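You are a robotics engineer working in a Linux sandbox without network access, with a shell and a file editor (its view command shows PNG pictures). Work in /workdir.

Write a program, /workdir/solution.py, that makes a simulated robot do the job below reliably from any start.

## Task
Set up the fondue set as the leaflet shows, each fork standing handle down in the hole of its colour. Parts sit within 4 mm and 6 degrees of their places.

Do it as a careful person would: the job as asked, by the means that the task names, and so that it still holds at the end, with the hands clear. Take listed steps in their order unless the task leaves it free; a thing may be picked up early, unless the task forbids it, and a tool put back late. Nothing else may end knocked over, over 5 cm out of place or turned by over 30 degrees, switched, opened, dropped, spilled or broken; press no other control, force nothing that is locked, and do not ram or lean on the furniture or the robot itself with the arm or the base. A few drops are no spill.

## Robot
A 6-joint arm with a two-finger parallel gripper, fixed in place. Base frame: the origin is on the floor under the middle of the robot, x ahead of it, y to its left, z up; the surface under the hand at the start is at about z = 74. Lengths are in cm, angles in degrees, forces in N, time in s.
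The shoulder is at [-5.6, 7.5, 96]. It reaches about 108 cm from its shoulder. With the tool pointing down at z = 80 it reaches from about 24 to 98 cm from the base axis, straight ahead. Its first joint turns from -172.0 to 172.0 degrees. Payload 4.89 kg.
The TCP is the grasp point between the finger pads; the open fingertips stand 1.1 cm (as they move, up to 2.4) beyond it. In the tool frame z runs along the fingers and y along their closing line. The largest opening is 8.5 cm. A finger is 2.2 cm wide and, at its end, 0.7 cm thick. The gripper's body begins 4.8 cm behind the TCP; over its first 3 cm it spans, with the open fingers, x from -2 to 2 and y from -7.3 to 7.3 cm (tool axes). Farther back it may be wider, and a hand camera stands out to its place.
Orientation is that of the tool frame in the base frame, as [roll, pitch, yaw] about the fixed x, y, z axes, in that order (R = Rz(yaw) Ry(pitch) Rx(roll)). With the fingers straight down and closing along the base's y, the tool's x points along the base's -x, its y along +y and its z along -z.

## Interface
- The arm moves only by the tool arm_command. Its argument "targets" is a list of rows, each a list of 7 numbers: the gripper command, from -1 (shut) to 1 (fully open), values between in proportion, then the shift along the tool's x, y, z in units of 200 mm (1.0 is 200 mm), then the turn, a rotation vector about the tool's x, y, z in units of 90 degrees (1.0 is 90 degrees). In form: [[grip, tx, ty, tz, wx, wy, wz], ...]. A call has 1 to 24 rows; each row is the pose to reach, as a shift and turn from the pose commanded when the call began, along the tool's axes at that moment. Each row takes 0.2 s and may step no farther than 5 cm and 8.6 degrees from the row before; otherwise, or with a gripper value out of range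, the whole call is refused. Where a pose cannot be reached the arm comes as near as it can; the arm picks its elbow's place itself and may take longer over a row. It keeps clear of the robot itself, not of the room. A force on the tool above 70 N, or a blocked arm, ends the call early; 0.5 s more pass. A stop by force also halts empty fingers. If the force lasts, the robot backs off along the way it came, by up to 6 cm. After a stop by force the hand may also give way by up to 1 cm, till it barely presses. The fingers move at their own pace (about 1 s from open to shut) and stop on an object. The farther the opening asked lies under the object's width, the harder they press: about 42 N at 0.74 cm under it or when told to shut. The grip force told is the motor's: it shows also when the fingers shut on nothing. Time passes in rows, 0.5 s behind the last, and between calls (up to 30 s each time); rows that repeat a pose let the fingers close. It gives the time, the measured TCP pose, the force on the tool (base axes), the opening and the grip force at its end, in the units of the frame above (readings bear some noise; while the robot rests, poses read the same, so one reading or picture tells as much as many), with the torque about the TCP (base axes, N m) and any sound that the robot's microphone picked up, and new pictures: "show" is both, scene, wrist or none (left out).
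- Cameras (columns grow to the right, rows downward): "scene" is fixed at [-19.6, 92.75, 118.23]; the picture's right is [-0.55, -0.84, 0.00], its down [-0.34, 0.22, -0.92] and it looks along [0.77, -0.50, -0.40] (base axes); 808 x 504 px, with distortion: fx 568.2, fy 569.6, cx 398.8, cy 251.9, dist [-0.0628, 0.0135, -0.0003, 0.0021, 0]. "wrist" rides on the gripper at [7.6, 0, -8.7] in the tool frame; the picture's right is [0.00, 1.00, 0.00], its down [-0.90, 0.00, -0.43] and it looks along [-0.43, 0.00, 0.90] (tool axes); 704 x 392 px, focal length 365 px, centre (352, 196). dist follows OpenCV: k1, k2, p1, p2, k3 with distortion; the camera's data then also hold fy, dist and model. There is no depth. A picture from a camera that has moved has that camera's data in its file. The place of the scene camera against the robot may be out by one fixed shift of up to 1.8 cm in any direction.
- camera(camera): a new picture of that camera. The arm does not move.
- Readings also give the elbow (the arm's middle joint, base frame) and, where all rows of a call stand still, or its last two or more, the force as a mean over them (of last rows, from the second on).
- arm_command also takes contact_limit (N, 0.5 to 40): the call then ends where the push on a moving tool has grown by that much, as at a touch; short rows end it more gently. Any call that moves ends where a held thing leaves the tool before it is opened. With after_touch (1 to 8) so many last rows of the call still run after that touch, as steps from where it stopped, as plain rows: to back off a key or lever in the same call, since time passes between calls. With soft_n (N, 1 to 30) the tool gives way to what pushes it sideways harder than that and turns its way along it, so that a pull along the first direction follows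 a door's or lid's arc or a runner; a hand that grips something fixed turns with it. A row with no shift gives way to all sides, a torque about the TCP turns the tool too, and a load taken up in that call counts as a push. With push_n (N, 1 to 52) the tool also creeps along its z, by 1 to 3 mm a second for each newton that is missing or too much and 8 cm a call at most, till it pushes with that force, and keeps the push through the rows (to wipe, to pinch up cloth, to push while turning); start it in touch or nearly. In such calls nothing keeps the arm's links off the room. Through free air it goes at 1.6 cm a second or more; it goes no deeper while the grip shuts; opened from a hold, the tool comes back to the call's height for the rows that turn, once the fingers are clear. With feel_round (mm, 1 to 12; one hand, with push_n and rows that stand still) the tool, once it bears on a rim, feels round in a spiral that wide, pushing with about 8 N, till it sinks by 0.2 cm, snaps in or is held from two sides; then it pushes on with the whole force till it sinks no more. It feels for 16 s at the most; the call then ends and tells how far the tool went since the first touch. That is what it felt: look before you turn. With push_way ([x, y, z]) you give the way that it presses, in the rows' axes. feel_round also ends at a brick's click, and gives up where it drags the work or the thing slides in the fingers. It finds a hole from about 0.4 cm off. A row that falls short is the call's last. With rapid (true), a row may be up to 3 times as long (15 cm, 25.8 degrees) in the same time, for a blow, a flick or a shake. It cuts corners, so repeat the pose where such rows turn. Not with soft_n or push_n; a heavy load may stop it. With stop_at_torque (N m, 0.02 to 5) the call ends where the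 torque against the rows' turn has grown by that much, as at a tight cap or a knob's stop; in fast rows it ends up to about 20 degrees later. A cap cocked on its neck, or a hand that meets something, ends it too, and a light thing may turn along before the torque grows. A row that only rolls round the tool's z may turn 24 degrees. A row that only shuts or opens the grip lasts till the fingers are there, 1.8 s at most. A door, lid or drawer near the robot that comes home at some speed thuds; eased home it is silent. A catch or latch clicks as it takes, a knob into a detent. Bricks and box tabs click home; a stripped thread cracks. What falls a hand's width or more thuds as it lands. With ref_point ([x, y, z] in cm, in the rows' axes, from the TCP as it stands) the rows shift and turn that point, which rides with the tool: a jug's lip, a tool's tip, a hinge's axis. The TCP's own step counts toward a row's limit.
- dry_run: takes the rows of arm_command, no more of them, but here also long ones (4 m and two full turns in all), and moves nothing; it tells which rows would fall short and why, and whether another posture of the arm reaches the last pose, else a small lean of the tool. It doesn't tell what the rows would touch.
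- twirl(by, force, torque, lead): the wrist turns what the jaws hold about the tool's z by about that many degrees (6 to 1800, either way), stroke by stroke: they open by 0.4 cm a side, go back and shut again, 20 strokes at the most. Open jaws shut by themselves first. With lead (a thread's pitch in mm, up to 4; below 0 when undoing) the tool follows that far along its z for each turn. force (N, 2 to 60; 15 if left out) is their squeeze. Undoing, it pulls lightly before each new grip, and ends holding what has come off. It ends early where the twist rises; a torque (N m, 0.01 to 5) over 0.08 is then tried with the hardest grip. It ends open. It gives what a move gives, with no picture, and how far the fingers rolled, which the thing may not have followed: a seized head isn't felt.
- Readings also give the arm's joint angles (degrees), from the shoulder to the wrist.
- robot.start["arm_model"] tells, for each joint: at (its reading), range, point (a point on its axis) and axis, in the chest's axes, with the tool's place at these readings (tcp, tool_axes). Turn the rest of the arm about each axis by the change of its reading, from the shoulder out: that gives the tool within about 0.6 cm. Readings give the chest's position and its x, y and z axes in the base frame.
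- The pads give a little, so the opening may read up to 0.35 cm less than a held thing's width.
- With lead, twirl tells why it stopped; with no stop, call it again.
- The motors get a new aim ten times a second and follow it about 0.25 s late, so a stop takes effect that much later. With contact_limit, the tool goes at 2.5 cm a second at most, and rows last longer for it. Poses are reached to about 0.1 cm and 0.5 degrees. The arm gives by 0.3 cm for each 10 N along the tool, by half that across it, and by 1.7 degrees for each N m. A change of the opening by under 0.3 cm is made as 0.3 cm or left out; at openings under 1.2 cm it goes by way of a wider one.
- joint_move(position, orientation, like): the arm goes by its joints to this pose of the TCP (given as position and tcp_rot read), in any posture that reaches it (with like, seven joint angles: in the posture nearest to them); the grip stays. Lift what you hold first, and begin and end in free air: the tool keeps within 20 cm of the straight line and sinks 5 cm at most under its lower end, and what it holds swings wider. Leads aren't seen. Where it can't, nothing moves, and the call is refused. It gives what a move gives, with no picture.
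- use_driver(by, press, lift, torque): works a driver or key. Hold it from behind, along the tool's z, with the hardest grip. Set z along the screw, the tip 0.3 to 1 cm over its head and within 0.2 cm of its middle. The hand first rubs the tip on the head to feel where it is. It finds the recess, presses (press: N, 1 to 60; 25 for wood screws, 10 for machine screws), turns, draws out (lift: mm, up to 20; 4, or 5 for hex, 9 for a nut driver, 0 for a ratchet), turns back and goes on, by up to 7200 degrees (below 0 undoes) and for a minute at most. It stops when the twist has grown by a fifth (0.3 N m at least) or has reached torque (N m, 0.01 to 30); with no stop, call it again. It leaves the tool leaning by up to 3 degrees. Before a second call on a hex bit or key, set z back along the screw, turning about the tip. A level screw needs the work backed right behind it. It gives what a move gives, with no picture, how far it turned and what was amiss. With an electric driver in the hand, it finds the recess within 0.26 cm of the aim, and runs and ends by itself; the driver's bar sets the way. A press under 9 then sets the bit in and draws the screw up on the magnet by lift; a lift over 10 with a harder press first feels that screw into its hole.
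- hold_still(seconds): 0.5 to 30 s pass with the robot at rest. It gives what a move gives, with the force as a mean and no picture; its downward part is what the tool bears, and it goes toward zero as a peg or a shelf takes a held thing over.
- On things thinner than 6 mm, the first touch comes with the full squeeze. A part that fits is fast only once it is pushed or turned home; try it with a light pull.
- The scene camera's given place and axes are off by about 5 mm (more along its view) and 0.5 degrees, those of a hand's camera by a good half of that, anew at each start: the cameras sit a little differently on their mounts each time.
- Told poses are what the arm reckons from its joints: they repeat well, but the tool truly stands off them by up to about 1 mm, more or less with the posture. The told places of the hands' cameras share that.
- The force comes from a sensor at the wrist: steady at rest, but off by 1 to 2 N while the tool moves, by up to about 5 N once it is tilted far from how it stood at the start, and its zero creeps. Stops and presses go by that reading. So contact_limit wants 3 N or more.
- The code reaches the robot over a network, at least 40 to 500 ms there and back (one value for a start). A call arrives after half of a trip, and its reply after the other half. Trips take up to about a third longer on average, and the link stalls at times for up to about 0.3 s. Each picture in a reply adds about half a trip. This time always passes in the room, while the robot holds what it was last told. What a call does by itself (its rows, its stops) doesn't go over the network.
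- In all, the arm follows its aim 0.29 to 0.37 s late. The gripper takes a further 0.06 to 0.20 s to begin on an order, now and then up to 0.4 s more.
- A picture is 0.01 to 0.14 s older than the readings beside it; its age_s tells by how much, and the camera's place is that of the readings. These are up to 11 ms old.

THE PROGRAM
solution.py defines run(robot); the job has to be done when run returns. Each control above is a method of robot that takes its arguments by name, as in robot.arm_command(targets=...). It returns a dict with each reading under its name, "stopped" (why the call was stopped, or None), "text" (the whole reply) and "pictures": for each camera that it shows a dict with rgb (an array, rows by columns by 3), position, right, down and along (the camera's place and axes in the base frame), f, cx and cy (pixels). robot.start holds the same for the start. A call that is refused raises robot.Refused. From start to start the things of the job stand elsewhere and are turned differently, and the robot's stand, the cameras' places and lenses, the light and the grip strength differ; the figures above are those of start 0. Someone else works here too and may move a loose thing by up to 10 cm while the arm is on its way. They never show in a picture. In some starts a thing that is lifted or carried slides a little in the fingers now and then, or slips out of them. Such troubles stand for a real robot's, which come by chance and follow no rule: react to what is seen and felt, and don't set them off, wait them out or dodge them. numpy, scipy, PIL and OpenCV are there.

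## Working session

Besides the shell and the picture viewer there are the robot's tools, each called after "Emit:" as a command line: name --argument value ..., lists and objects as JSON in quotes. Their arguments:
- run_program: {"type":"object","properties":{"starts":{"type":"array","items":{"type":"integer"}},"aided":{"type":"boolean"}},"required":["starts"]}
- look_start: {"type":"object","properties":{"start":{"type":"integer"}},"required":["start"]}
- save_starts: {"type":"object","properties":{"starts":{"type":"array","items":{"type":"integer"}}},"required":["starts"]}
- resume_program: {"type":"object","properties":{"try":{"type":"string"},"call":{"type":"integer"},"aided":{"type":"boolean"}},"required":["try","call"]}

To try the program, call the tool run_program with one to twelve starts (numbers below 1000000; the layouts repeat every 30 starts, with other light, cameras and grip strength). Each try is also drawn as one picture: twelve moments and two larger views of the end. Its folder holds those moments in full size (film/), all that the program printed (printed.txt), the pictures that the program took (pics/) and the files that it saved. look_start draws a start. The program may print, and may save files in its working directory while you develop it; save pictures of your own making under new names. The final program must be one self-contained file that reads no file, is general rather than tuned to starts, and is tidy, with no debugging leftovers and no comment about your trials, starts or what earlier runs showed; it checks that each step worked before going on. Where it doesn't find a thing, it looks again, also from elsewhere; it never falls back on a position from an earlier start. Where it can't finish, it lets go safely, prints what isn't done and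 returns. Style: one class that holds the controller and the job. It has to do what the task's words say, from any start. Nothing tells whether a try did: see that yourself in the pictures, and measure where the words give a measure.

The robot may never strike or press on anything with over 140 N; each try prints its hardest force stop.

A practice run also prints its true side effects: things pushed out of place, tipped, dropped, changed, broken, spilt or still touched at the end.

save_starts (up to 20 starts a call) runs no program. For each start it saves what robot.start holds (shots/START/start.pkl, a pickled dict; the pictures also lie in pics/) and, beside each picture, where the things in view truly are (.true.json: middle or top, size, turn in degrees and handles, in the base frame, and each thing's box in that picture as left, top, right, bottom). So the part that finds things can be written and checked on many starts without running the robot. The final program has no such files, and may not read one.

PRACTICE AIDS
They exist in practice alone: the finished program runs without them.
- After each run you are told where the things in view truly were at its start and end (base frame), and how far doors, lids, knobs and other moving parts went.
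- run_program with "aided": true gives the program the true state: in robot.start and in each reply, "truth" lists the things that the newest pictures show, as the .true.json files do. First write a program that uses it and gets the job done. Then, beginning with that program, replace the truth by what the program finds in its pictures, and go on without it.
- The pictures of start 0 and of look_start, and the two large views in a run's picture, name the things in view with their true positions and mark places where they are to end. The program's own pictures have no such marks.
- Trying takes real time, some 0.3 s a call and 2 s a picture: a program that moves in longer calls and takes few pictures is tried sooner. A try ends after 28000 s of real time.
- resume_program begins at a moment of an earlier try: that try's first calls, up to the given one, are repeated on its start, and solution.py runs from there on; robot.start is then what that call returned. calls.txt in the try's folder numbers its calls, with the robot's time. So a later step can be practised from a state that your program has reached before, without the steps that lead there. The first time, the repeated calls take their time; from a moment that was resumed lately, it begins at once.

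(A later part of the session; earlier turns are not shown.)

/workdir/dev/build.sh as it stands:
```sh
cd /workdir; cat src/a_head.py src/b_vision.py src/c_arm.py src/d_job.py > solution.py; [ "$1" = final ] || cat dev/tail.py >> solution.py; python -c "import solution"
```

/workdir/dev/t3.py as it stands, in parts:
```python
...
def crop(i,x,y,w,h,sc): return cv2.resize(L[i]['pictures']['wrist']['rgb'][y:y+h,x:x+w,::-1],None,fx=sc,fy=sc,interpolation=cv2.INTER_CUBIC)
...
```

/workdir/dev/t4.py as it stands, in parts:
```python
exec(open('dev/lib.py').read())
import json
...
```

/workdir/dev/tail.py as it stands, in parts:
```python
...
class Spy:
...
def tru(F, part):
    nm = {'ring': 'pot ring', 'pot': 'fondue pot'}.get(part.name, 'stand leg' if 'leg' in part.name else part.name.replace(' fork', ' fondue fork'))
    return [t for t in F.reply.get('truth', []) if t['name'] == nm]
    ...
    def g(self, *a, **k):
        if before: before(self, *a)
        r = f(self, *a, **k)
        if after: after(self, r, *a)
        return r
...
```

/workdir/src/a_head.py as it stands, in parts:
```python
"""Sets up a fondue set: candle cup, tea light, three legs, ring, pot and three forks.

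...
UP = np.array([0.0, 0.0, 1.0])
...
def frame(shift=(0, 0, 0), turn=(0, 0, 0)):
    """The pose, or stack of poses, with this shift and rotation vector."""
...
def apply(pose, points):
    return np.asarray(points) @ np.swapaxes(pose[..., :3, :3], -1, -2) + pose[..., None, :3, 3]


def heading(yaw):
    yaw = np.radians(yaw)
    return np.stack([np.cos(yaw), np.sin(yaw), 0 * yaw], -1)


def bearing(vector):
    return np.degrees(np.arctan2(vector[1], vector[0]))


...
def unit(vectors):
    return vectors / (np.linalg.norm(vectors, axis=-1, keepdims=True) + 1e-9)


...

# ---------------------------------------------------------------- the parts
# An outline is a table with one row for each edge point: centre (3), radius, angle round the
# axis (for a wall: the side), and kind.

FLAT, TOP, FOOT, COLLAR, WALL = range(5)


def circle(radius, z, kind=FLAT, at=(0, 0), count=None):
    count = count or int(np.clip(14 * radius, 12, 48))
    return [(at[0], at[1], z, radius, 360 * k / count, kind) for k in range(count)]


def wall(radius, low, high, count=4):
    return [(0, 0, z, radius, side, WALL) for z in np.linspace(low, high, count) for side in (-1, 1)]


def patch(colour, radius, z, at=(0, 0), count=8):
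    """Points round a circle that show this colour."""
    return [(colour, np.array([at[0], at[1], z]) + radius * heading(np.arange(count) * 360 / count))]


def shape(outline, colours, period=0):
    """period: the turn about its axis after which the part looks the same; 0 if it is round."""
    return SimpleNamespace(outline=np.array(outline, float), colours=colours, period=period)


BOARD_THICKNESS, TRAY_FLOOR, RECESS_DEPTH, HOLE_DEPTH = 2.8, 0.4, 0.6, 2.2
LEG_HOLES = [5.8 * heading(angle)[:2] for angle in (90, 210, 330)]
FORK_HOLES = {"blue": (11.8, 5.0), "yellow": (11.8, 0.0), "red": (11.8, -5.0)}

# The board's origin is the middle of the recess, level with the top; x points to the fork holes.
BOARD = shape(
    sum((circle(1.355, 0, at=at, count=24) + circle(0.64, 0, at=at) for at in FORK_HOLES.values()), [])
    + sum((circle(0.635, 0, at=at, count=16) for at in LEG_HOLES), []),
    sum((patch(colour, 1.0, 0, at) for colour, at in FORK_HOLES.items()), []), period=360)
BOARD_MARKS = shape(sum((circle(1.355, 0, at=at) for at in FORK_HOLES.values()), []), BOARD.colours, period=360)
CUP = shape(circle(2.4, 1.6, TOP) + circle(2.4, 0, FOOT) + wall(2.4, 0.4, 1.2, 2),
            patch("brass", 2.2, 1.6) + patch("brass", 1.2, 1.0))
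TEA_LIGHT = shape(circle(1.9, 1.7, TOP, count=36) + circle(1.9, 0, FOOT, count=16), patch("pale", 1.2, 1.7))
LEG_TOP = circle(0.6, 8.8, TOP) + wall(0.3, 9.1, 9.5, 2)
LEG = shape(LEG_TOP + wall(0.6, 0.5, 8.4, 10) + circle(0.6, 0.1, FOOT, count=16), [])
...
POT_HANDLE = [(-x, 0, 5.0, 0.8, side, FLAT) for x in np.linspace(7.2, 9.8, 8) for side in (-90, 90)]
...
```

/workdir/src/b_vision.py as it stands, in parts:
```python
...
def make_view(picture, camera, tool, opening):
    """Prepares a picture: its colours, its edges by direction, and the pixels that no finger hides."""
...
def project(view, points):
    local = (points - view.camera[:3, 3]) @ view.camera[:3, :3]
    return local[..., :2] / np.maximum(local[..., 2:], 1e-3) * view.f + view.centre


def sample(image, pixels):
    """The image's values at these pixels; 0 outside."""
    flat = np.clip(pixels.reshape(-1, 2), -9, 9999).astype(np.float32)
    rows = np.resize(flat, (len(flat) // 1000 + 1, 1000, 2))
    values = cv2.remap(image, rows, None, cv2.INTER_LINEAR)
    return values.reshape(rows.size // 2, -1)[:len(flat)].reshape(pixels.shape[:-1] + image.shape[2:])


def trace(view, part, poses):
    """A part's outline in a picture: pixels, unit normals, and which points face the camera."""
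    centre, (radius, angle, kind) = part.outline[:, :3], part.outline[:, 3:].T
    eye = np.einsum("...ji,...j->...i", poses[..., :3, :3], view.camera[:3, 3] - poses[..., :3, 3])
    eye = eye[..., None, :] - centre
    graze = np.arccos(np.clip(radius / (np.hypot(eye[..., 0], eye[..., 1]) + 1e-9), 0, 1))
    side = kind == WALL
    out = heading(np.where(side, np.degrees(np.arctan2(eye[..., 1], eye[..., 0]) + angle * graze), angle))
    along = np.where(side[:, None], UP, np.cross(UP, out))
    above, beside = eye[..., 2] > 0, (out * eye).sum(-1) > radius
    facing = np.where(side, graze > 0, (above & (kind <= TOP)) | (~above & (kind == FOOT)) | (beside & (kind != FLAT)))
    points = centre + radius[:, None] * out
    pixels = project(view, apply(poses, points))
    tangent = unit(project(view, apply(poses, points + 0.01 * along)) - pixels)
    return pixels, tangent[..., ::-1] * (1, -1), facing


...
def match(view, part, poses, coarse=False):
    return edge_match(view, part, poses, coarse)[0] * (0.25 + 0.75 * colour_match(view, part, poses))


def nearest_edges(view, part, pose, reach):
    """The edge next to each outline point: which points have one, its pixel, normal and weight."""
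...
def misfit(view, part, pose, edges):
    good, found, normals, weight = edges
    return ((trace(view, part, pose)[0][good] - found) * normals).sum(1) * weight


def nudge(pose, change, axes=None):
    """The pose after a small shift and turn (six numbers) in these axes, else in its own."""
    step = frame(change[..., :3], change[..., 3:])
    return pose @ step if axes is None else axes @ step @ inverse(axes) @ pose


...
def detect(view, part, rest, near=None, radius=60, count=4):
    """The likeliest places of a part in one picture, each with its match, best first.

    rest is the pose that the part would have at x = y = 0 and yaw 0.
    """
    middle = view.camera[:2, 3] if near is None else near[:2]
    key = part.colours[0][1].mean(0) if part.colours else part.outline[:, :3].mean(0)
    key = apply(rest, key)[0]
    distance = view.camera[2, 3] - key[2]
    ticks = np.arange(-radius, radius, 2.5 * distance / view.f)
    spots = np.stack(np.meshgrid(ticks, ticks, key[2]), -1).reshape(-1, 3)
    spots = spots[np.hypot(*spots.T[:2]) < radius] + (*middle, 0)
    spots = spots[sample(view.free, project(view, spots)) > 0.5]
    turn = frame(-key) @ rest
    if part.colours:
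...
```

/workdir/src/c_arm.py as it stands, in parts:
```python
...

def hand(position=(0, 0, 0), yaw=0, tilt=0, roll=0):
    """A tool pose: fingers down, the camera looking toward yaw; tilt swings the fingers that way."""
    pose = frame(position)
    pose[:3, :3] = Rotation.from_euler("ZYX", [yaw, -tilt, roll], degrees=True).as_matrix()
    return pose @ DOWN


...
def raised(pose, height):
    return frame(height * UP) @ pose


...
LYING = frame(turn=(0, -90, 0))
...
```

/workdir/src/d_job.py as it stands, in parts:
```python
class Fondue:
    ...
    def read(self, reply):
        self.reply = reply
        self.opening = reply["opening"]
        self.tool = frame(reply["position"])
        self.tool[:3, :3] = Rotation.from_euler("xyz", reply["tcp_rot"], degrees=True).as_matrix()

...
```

```bash
cd /workdir; cat > dev/lib.py <<'E'
import pickle,glob,time,sys
exec(''.join(open('/workdir/src/'+f).read() for f in ('a_head.py','b_vision.py','c_arm.py')))
np.set_printoptions(precision=2,suppress=True,linewidth=200)
def load(run):
    L=pickle.load(open(f'/workdir/runs/{run}/log.pkl','rb'))
    for e in L: e['run']=run
    return {e['n']:e for e in L}
def tool(d):
    H=frame(d['position']); H[:3,:3]=Rotation.from_euler('xyz',d['tcp_rot'],degrees=True).as_matrix(); return H
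def rgb(d): return cv2.imread(f"/workdir/runs/{d['run']}/pics/{d['n']:03d}_wrist.png")[...,::-1].copy()
def mk(d):
    H=tool(d); return make_view(dict(d['pic'],rgb=rgb(d)),H@d['mount'],H,d['opening'])
def draw(d,v,items,sc=1,crop=None):
    a=cv2.resize(rgb(d)[...,::-1],None,fx=sc,fy=sc,interpolation=cv2.INTER_CUBIC).copy()
    for part,pose,col in items:
        px,n,f=trace(v,part,pose)
        for p,ok in zip(px[f],sample(v.free,px[f])):
            cv2.circle(a,tuple(np.clip((p+.5)*sc-.5,-1e4,1e4).round().astype(int).tolist()),1,col if ok>.5 else (255,0,255),-1)
    if crop is not None:
        c=(np.array(crop[:2])*sc).astype(int); h=int(crop[2]*sc); a=cv2.copyMakeBorder(a,2*h,2*h,2*h,2*h,0)[c[1]+h:c[1]+3*h,c[0]+h:c[0]+3*h].copy()
    cv2.putText(a,str(d['n']),(5,16),0,0.55,(0,255,255),2)
    return a
def sheet(ims,cols,f='/tmp/a.png'):
    ims=list(ims)
    while len(ims)%cols: ims.append(ims[0]*0)
    cv2.imwrite(f,np.vstack([np.hstack(ims[i:i+cols]) for i in range(0,len(ims),cols)]))
def tname(n): return {'ring': 'pot ring', 'pot': 'fondue pot'}.get(n, 'stand leg' if 'leg' in n else n.replace(' fork', ' fondue fork'))
def truth(d,name,near=None):
    name=tname(name); ts=[t for t in d['truth'] if t['name']==name]
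    if not ts: return None
    t=min(ts,key=lambda t:np.linalg.norm(np.array(t['centre'][:2])-(d['position'][:2] if near is None else near[:2])))
    c=np.array(t['centre'],float); y=t['yaw']
    if 'board' in name: return frame(c-3.0*heading(y)+1.4*UP,(0,0,y))
    if 'fork' in name and t['tilt']>45: return frame(c+9.6*heading(y),(0,0,y))@frame(turn=(0,-90,0))
    if name=='fondue pot': c=c+2.4*heading(y)
    return frame(c-t['size'][2]/2*UP,(0,0,y))
E
cat > dev/dims.py <<'E'
exec(open('dev/lib.py').read())
RUNS=['009_start12','010_start5','010_start13','010_start9']
def groups(name):
    if name=='candle cup': return [circle(2.4,1.6,TOP),circle(2.4,0,FOOT),wall(2.4,.4,1.2,2)]
    if name=='tea light': return [circle(1.9,1.7,TOP,count=36),circle(1.9,0,FOOT,count=16)]
    if name=='leg': return [circle(.6,8.8,TOP,count=24),wall(.3,9.1,9.5,2),wall(.6,2.4,8.4,8),circle(.62,1.6,COLLAR,count=24)]
    if name=='ring': return [circle(6.9,.8,TOP),circle(4.45,.8),circle(6.9,0,FOOT),sum((circle(0.425,.8,at=a) for a in LEG_HOLES),[])]
    if name=='pot': return [circle(5.47,6.15,count=64),POT_HANDLE[:4],POT_HANDLE[6:10],POT_HANDLE[12:]]
    if name=='fork': return [wall(.59,.6,7.4,8),circle(.58,.25,FOOT,count=20),circle(.58,7.7,TOP,count=20),circle(.38,8.2,TOP,count=20),wall(.18,8.8,14,5)]
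ims=[]
for name in ('candle cup','tea light','leg','ring','pot','fork'):
    G=groups(name); idx=np.concatenate([[k]*len(g) for k,g in enumerate(G)]); base=np.array(sum(G,[]),float); inst=[]
    for r in RUNS:
        L=load(r)
        for cur in {e['cur'] for e in L.values() if name in e['cur']}:
            es=[e for e in L.values() if e['cur']==cur and e['pic'] and 'pick' in e['where']][-2:]
            near=[e for e in L.values() if e['cur']==cur and e['held']][0]['poses'][cur]
            T=truth(es[0],cur,near[:3,3]); T=raised(T,es[0]['board'][2,3]-76.8)
            if name=='ring': T=T@frame(turn=(0,0,0))
            if name=='fork': T=frame(T[:3,3],bearing(-near[:2,2])*UP)@LYING
            inst.append((es,[mk(e) for e in es],T))
    def sh(x): o=base.copy(); o[:,3]+=x[0::2][idx]; o[:,2]+=x[1::2][idx]; return shape(o,[])
    n=2*len(G); x=np.zeros(n+3*len(inst)); pose=lambda x,i:nudge(inst[i][2],np.r_[x[n+3*i:n+3*i+2],0,0,0,x[n+3*i+2]],frame(inst[i][2][:3,3]))
    for reach in (6,4,3,2,1.5):
        E=[[nearest_edges(v,sh(x[:n]),pose(x,i),reach) for v in I[1]] for i,I in enumerate(inst)]
        def err(x):
            s=sh(x[:n]); e=np.concatenate([misfit(v,s,pose(x,i),e) for i,I in enumerate(inst) for v,e in zip(I[1],E[i])])/(0.2*reach)
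            return np.r_[np.sign(e)*np.sqrt(np.log1p(e*e)),x[:n]/0.3,x[n:]/np.tile([.05,.05,1],len(inst))]
        x=least_squares(err,x,max_nfev=6).x
    s=sh(x[:n]); print(name,[(round(g[0][3]+x[2*k],3),round(g[0][2]+x[2*k+1],2)) for k,g in enumerate(G)].__repr__().replace('np.float64',''),'match',np.array([match(v,s,pose(x,i)) for i,I in enumerate(inst) for v in I[1]])[:8])
    for j in (0,1):
        e,v=inst[1][0][j],inst[1][1][j]; c=trace(v,s,pose(x,1))[0]; c=np.clip(c,0,[704,392]); h=int(max(np.ptp(c,axis=0))/2+10); sc=240/h
        ims.append(cv2.resize(draw(e,v,[(s,pose(x,1),(0,255,0))],sc,(*(c.min(0)+c.max(0))/2,h)),(480,480)))
sheet(ims,4)
E
python dev/dims.py
```

```text
[ WARN:0@0.572] global loadsave.cpp:275 findDecoder imread_('/workdir/runs/009_start12/pics/012_wrist.png'): can't open/read file: check file path/integrity
Traceback (most recent call last):
  File "/workdir/dev/dims.py", line 21, in <module>
    inst.append((es,[mk(e) for e in es],T))
                     ~~^^^
  File "<string>", line 12, in mk
  File "<string>", line 10, in rgb
TypeError: 'NoneType' object is not subscriptable
```

View /tmp/a.png

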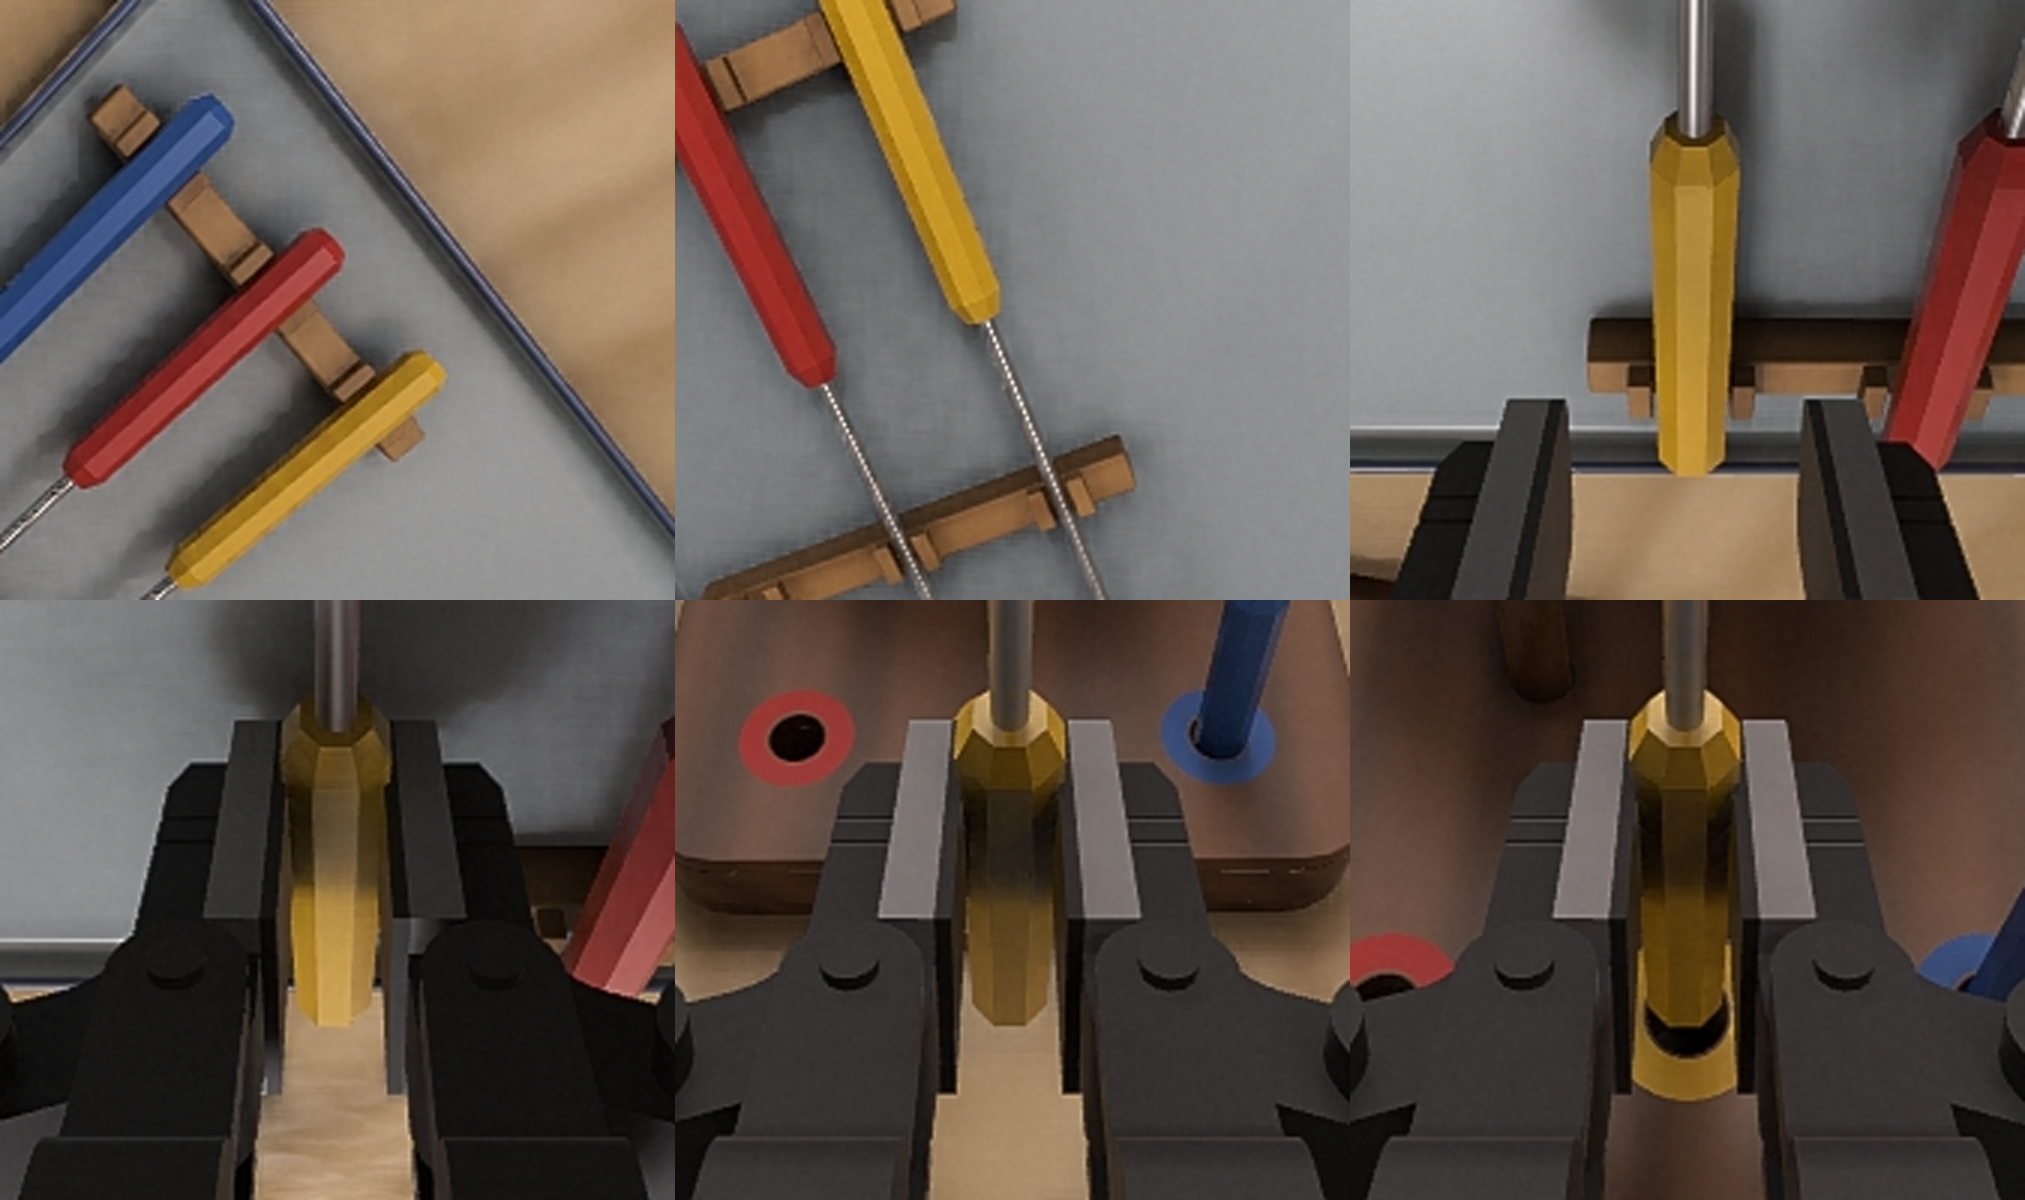

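```bash
cd /workdir; ls runs/009_start12/pics | grep png | tr '\n' ' ' | cut -c1-600; echo; python - <<'E'
import pickle
L=pickle.load(open('runs/009_start12/log.pkl','rb')); print([e['n'] for e in L if e['pic']]); print(len([e for e in L if e['pic']]))
E
ls runs/009_start12/pics | grep -c wrist.png; head -c 700 runs/009_start12/pics/004_wrist.json; head -14 runs/009_start12/calls.txt | cut -c1-150
```

```text
000_scene.png 000_wrist.png 001_wrist.png 002_wrist.png 004_wrist.png 005_wrist.png 007_wrist.png 008_wrist.png 010_wrist.png 011_wrist.png 013_wrist.png 015_wrist.png 017_wrist.png 019_wrist.png 027_wrist.png 029_wrist.png 035_wrist.png 039_wrist.png 041_wrist.png 042_wrist.png 051_wrist.png 052_wrist.png 055_wrist.png 059_wrist.png 060_wrist.png 061_wrist.png 069_wrist.png 070_wrist.png 072_wrist.png 076_wrist.png 077_wrist.png 079_wrist.png 080_wrist.png 088_wrist.png 089_wrist.png 093_wrist.png 097_wrist.png 098_wrist.png 099_wrist.png 100_wrist.png 108_wrist.png 110_wrist.png 114_wrist.pn

[1, 2, 3, 4, 5, 6, 7, 8, 9, 10, 11, 12, 18, 19, 24, 27, 28, 29, 36, 37, 39, 42, 43, 44, 50, 51, 53, 56, 57, 58, 59, 66, 67, 70, 73, 74, 75, 76, 83, 84, 88, 91, 92, 93, 102, 103, 105, 108, 109, 110, 118, 119, 121, 124, 125, 127, 134, 135, 136, 140, 143, 144, 145, 147, 157, 158, 163, 166, 167, 168, 170, 177, 178, 179, 184, 187]
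76
77
{"position": [37.37, 36.66, 95.86], "right": [-0.6983, 0.7158, 0.0025], "down": [0.4872, 0.4726, 0.7344], "along": [0.5245, 0.514, -0.6787], "f": 365.1, "cx": 352.0, "cy": 196.0, "age_s": 0.038}1 3.4 s arm_command
2 6.8 s arm_command
3 9.6 s arm_command
4 14.6 s arm_command
5 18.8 s arm_command
6 23.0 s arm_command
7 25.6 s arm_command
8 31.2 s arm_command
9 36.3 s arm_command
10 61.1 s arm_command
11 78.1 s arm_command
12 82.2 s arm_command
13 83.5 s arm_command
14 86.0 s arm_command
```

```bash
cd /workdir; python - <<'E'
s=open('dev/lib.py').read()
s=s.replace("    return {e['n']:e for e in L}","    for e,f in zip([e for e in L if e['pic']],sorted(glob.glob(f'/workdir/runs/{run}/pics/*_wrist.png'),key=lambda f:int(f.split('/')[-1].split('_')[0]))[1:]): e['file']=f\n    return {e['n']:e for e in L}")
s=s.replace('''cv2.imread(f"/workdir/runs/{d['run']}/pics/{d['n']:03d}_wrist.png")''',"cv2.imread(d['file'])")
open('dev/lib.py','w').write(s)
E
rm /tmp/a.png; python dev/dims.py
```

```text
candle cup [((2.412), (1.55)), ((2.374), (0.05)), ((2.4), (0.4))] match [0.97 0.96 0.96 0.95 0.97 0.97 0.97 0.96]
tea light [((1.926), (1.73)), ((1.91), (0.18))] match [0.9  0.92 0.85 0.92 0.88 0.94 0.91 0.9 ]
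leg [((0.613), (8.82)), ((0.307), (9.1)), ((0.59), (2.4)), ((0.692), (1.64))] match [0.76 0.69 0.77 0.79 0.8  0.72 0.8  0.66]
ring [((6.883), (0.77)), ((4.465), (0.76)), ((6.903), (0.03)), ((0.423), (0.76))] match [0.87 0.91 0.85 0.88 0.89 0.92 0.83 0.87]
pot [((5.475), (6.22)), ((0.937), (5.28)), ((0.715), (4.83)), ((0.77), (4.96))] match [0.97 0.98 0.95 0.96 0.92 0.97 0.94 0.98]
fork [((0.586), (0.6)), ((0.445), (0.01)), ((0.597), (7.52)), ((0.363), (8.0)), ((0.103), (8.72))] match [0.74 0.58 0.76 0.56 0.78 0.58 0.74 0.59]
```

View /tmp/a.png

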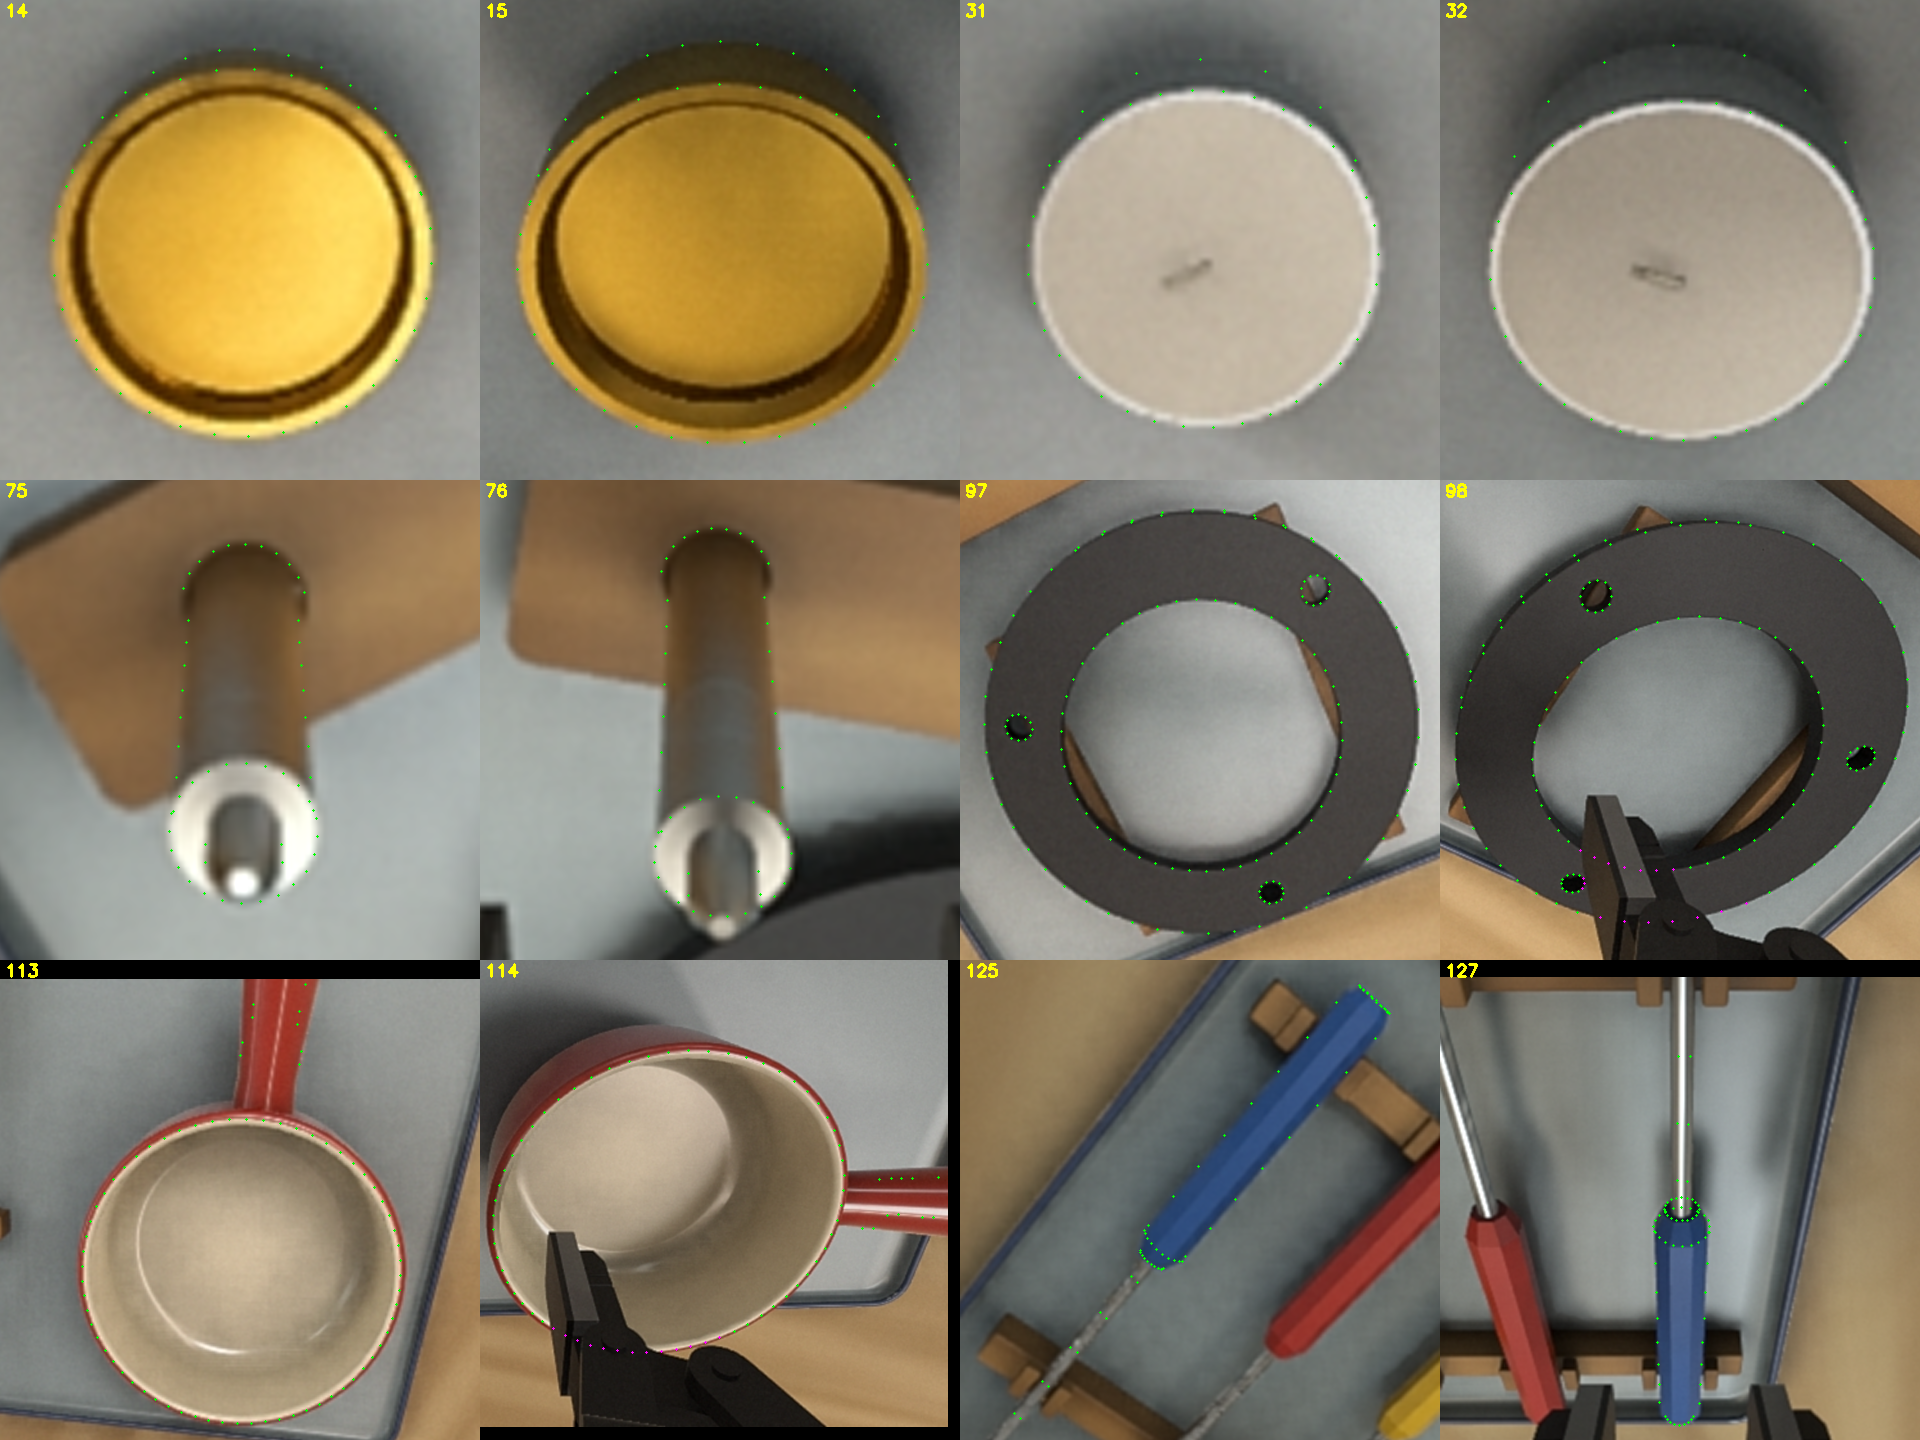

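```bash
cd /workdir; python - <<'E'
def sub(f,a,b):
    s=open(f).read(); assert a in s,(f,a); open(f,'w').write(s.replace(a,b))
s=open('src/a_head.py').read()
s=s[:s.index('# ---------------------------------------------------------------- the parts')]+'''# ---------------------------------------------------------------- the parts
# An outline has one row for each edge point. A circular edge is told by the slopes of the two faces
# that meet there (90 faces up, 0 outward); it shows if just one of them faces the camera or, where
# it is a crease with contrast, if either does. A wall shows its two sides.

FLAT, TOP, FOOT, COLLAR = (90, 90), (90, 0), (0, -90), (0, 0)


def circle(radius, z, faces=FLAT, at=(0, 0), count=None, crease=True):
    count = count or int(np.clip(14 * radius, 12, 48))
    return [(*at, z, *out, *np.cross(UP, out), radius, *faces, crease, 0)
            for out in heading(np.arange(count) * 360 / count)]


def wall(radius, start, end, count):
    """start and end are points on the axis, or heights; radius may differ between them."""
    start, end = (point * UP if np.isscalar(point) else np.array(point) for point in (start, end))
    return [(*centre, 0, 0, 0, *unit(end - start), width, 0, 0, 0, side) for side in (-1, 1)
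            for centre, width in zip(np.linspace(start, end, count), np.linspace(*np.resize(radius, 2), count))]


def patch(colour, radius, z, at=(0, 0), count=8):
    """Points round a circle that show this colour."""
    return [(colour, np.array([*at, z]) + radius * heading(np.arange(count) * 360 / count))]


def shape(outline, colours=(), period=0):
    """period is the turn about its axis after which the part looks the same; 0 if it is round."""
    table = np.array(outline, float)
    return SimpleNamespace(
        centre=table[:, :3], out=table[:, 3:6], along=table[:, 6:9], radius=table[:, 9],
        faces=heading(table[:, 10:12].T), crease=table[:, 12] > 0, side=table[:, 13], colours=colours, period=period)


BOARD_THICKNESS, TRAY_FLOOR, RECESS_DEPTH, HOLE_DEPTH = 2.8, 0.4, 0.6, 2.2
LEG_HOLES = [5.8 * heading(angle)[:2] for angle in (90, 210, 330)]
FORK_HOLES = {"blue": (11.8, 5.0), "yellow": (11.8, 0.0), "red": (11.8, -5.0)}

# The board's origin is the middle of the recess, level with the top; x points to the fork holes.
BOARD_MARKS = shape(sum((circle(1.355, 0, at=at, count=24) for at in FORK_HOLES.values()), []),
                    sum((patch(colour, 1.0, 0, at) for colour, at in FORK_HOLES.items()), []), period=360)
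BOARD = shape(sum((circle(1.355, 0, at=at, count=24) + circle(0.66, 0, at=at) for at in FORK_HOLES.values()), [])
              + sum((circle(0.635, 0, at=at, count=16) for at in LEG_HOLES), []), BOARD_MARKS.colours)
CUP = shape(circle(2.41, 1.58, TOP) + circle(2.39, 0.02, FOOT, count=24) + circle(2.1, 1.4, count=12),
            patch("brass", 2.2, 1.6) + patch("brass", 1.2, 1.0))
TEA_LIGHT = shape(circle(1.92, 1.7, TOP, count=36) + circle(1.9, 0.05, FOOT, count=12), patch("pale", 1.2, 1.7))
RING = shape(circle(6.89, 0.8, TOP) + circle(4.46, 0.8) + circle(6.9, 0, FOOT, count=24)
             + sum((circle(0.425, 0.8, at=at) for at in LEG_HOLES), []),
             patch("dark", 5.0, 0.8, count=12) + patch("dark", 6.5, 0.8, count=12), period=120)
POT = shape(circle(5.475, 6.22, count=64) + wall((0.88, 1.15), (-6.8, 0, 4.7), (-9.6, 0, 5.2), 8),
            patch("red", 0.4, 5.0, (-8.5, 0)) + patch("cream", 4.6, 6.0), period=360)
LEG_TOP = circle(0.61, 8.8, TOP) + circle(0.3, 8.8, COLLAR, count=8) + wall(0.3, 9.1, 9.5, 2)
LEG = shape(LEG_TOP + wall(0.6, 0.5, 8.4, 10) + circle(0.6, 0.1, (0, -45), count=20, crease=False)
            + circle(0.5, 0, (-45, -90), crease=False))
RACKED_LEG = shape(LEG_TOP + wall(0.6, 2.4, 8.4, 8) + circle(0.69, 1.6, COLLAR))
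SEATED_LEG = shape(LEG_TOP + wall(0.6, 3.0, 8.4, 8) + circle(0.635, HOLE_DEPTH, COLLAR))
FORK_TOP = (circle(0.6, 7.5, (0, 25), crease=False) + circle(0.37, 8.0, (25, 90), crease=False)
            + wall(0.2, 8.8, 14, 5))
FORK = (FORK_TOP + wall(0.59, 0.6, 7.2, 8) + circle(0.59, 0.25, (0, -33), count=20, crease=False)
        + circle(0.43, 0, (-33, -90), crease=False))


def fork_shape(colour, outline, heights):
    return shape(outline, sum((patch(colour, 0.1, z, count=2) for z in heights), []))
'''
open('src/a_head.py','w').write(s)
s=open('src/b_vision.py').read()
i=s.index('    centre, (radius, angle, kind)'); j=s.index('    pixels = project(view, apply(poses, points))\n    tangent')
s=s[:i]+'''    eye = np.einsum("...ji,...j->...i", poses[..., :3, :3], view.camera[:3, 3] - poses[..., :3, 3])
    eye = eye[..., None, :] - part.centre
    across = np.cross(part.along, eye)
    graze = np.minimum(part.radius / (np.linalg.norm(across, axis=-1) + 1e-9), 1)[..., None]
    across = unit(across)
    flank = graze * np.cross(across, part.along) + np.sqrt(1 - graze ** 2) * part.side[:, None] * across
    walls = part.side != 0
    out = np.where(walls[:, None], flank, part.out)
    beside = (out * eye).sum(-1) - part.radius
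    first, second = (face[:, 0] * beside + face[:, 1] * eye[..., 2] > 0 for face in part.faces)
    facing = np.where(walls, graze[..., 0] < 1, (first != second) | (first & part.crease))
    points = part.centre + part.radius[:, None] * out
'''+s[j:]
s=s.replace("points + 0.01 * along","points + 0.01 * part.along").replace("part.outline[:, :3].mean(0)","part.centre.mean(0)")
open('src/b_vision.py','w').write(s)
E
cat > dev/dims.py <<'E'
exec(open('dev/lib.py').read().replace(",'c_arm.py'",""))
LYING = frame(turn=(0, -90, 0))
RUNS=['009_start12','010_start5','010_start13','010_start9']
M={'pot':(lambda a,b,c,d:circle(5.475,6.22,count=64)+wall((a,b),(-6.8,0,c),(-9.6,0,d),8),[.88,1.15,4.7,5.2]),
 'fork':(lambda a,b,c,d,e,f,g,h:circle(a,b,(0,25),crease=False)+circle(c,d,(25,90),crease=False)+wall(e,8.8,14,5)+wall(f,.6,7.2,8)+circle(f,g,(0,-33),count=20,crease=False)+circle(h,0,(-33,-90),crease=False),[.6,7.5,.37,8,.2,.59,.25,.43]),
 'candle cup':(lambda a,b:circle(2.41,1.58,TOP)+circle(2.39,.02,FOOT,count=24)+circle(a,b,count=24),[2.1,1.4])}
ims=[]
for name,(G,x0) in M.items():
    inst=[]
    for r in RUNS:
        L=load(r)
        for cur in sorted({e['cur'] for e in L.values() if name in e['cur']}):
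            es=[e for e in L.values() if e['cur']==cur and e['pic'] and 'pick' in e['where']][-2:]
            near=[e for e in L.values() if e['cur']==cur and e['held']][0]['poses'][cur]
            T=truth(es[0],cur,near[:3,3]); T=raised(T,0) if 0 else frame((es[0]['board'][2,3]-76.8)*UP)@T
            if name=='fork': T=frame(T[:3,3],bearing(-near[:2,2])*UP)@LYING
            inst.append((es,[mk(e) for e in es],T))
    sh=lambda x: shape(G(*(x+x0)))
    n=len(x0); x=np.zeros(n+3*len(inst)); pose=lambda x,i:nudge(inst[i][2],np.r_[x[n+3*i:n+3*i+2],0,0,0,x[n+3*i+2]],frame(inst[i][2][:3,3]))
    for reach in (3,3,2,1.5):
        s=sh(x[:n]); E=[[nearest_edges(v,s,pose(x,i),reach) for v in I[1]] for i,I in enumerate(inst)]
        def err(x):
            s=sh(x[:n]); e=np.concatenate([misfit(v,s,pose(x,i),e) for i,I in enumerate(inst) for v,e in zip(I[1],E[i])])/(0.2*reach)
            return np.r_[np.sign(e)*np.sqrt(np.log1p(e*e)),x[:n]/0.3,x[n:]/np.tile([.1,.1,1],len(inst))]
        x=least_squares(err,x,max_nfev=6).x
    s=sh(x[:n]); print(name,(x[:n]+x0).round(3).tolist(),'match',np.array([match(v,s,pose(x,i)) for i,I in enumerate(inst) for v in I[1]])[:8])
    for j in (0,1):
        e,v=inst[1][0][j],inst[1][1][j]; c=trace(v,s,pose(x,1))[0]; c=np.clip(c,0,[704,392]); h=int(max(np.ptp(c,axis=0))/2+10); sc=240/h
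        ims.append(cv2.resize(draw(e,v,[(s,pose(x,1),(0,255,0))],sc,(*(c.min(0)+c.max(0))/2,h)),(480,480)))
sheet(ims[:4],4)
E
python dev/dims.py
```

```text
pot [0.927, 1.127, 4.859, 5.249] match [0.98 0.96 0.98 0.98 0.98 0.98 0.98 0.97]
fork [0.56, 7.565, 0.37, 7.968, 0.179, 0.587, 0.267, 0.365] match [0.88 0.76 0.89 0.78 0.92 0.78 0.91 0.78]
candle cup [2.162, 1.662] match [0.97 0.96 0.95 0.96 0.96 0.98 0.94 0.96]
```

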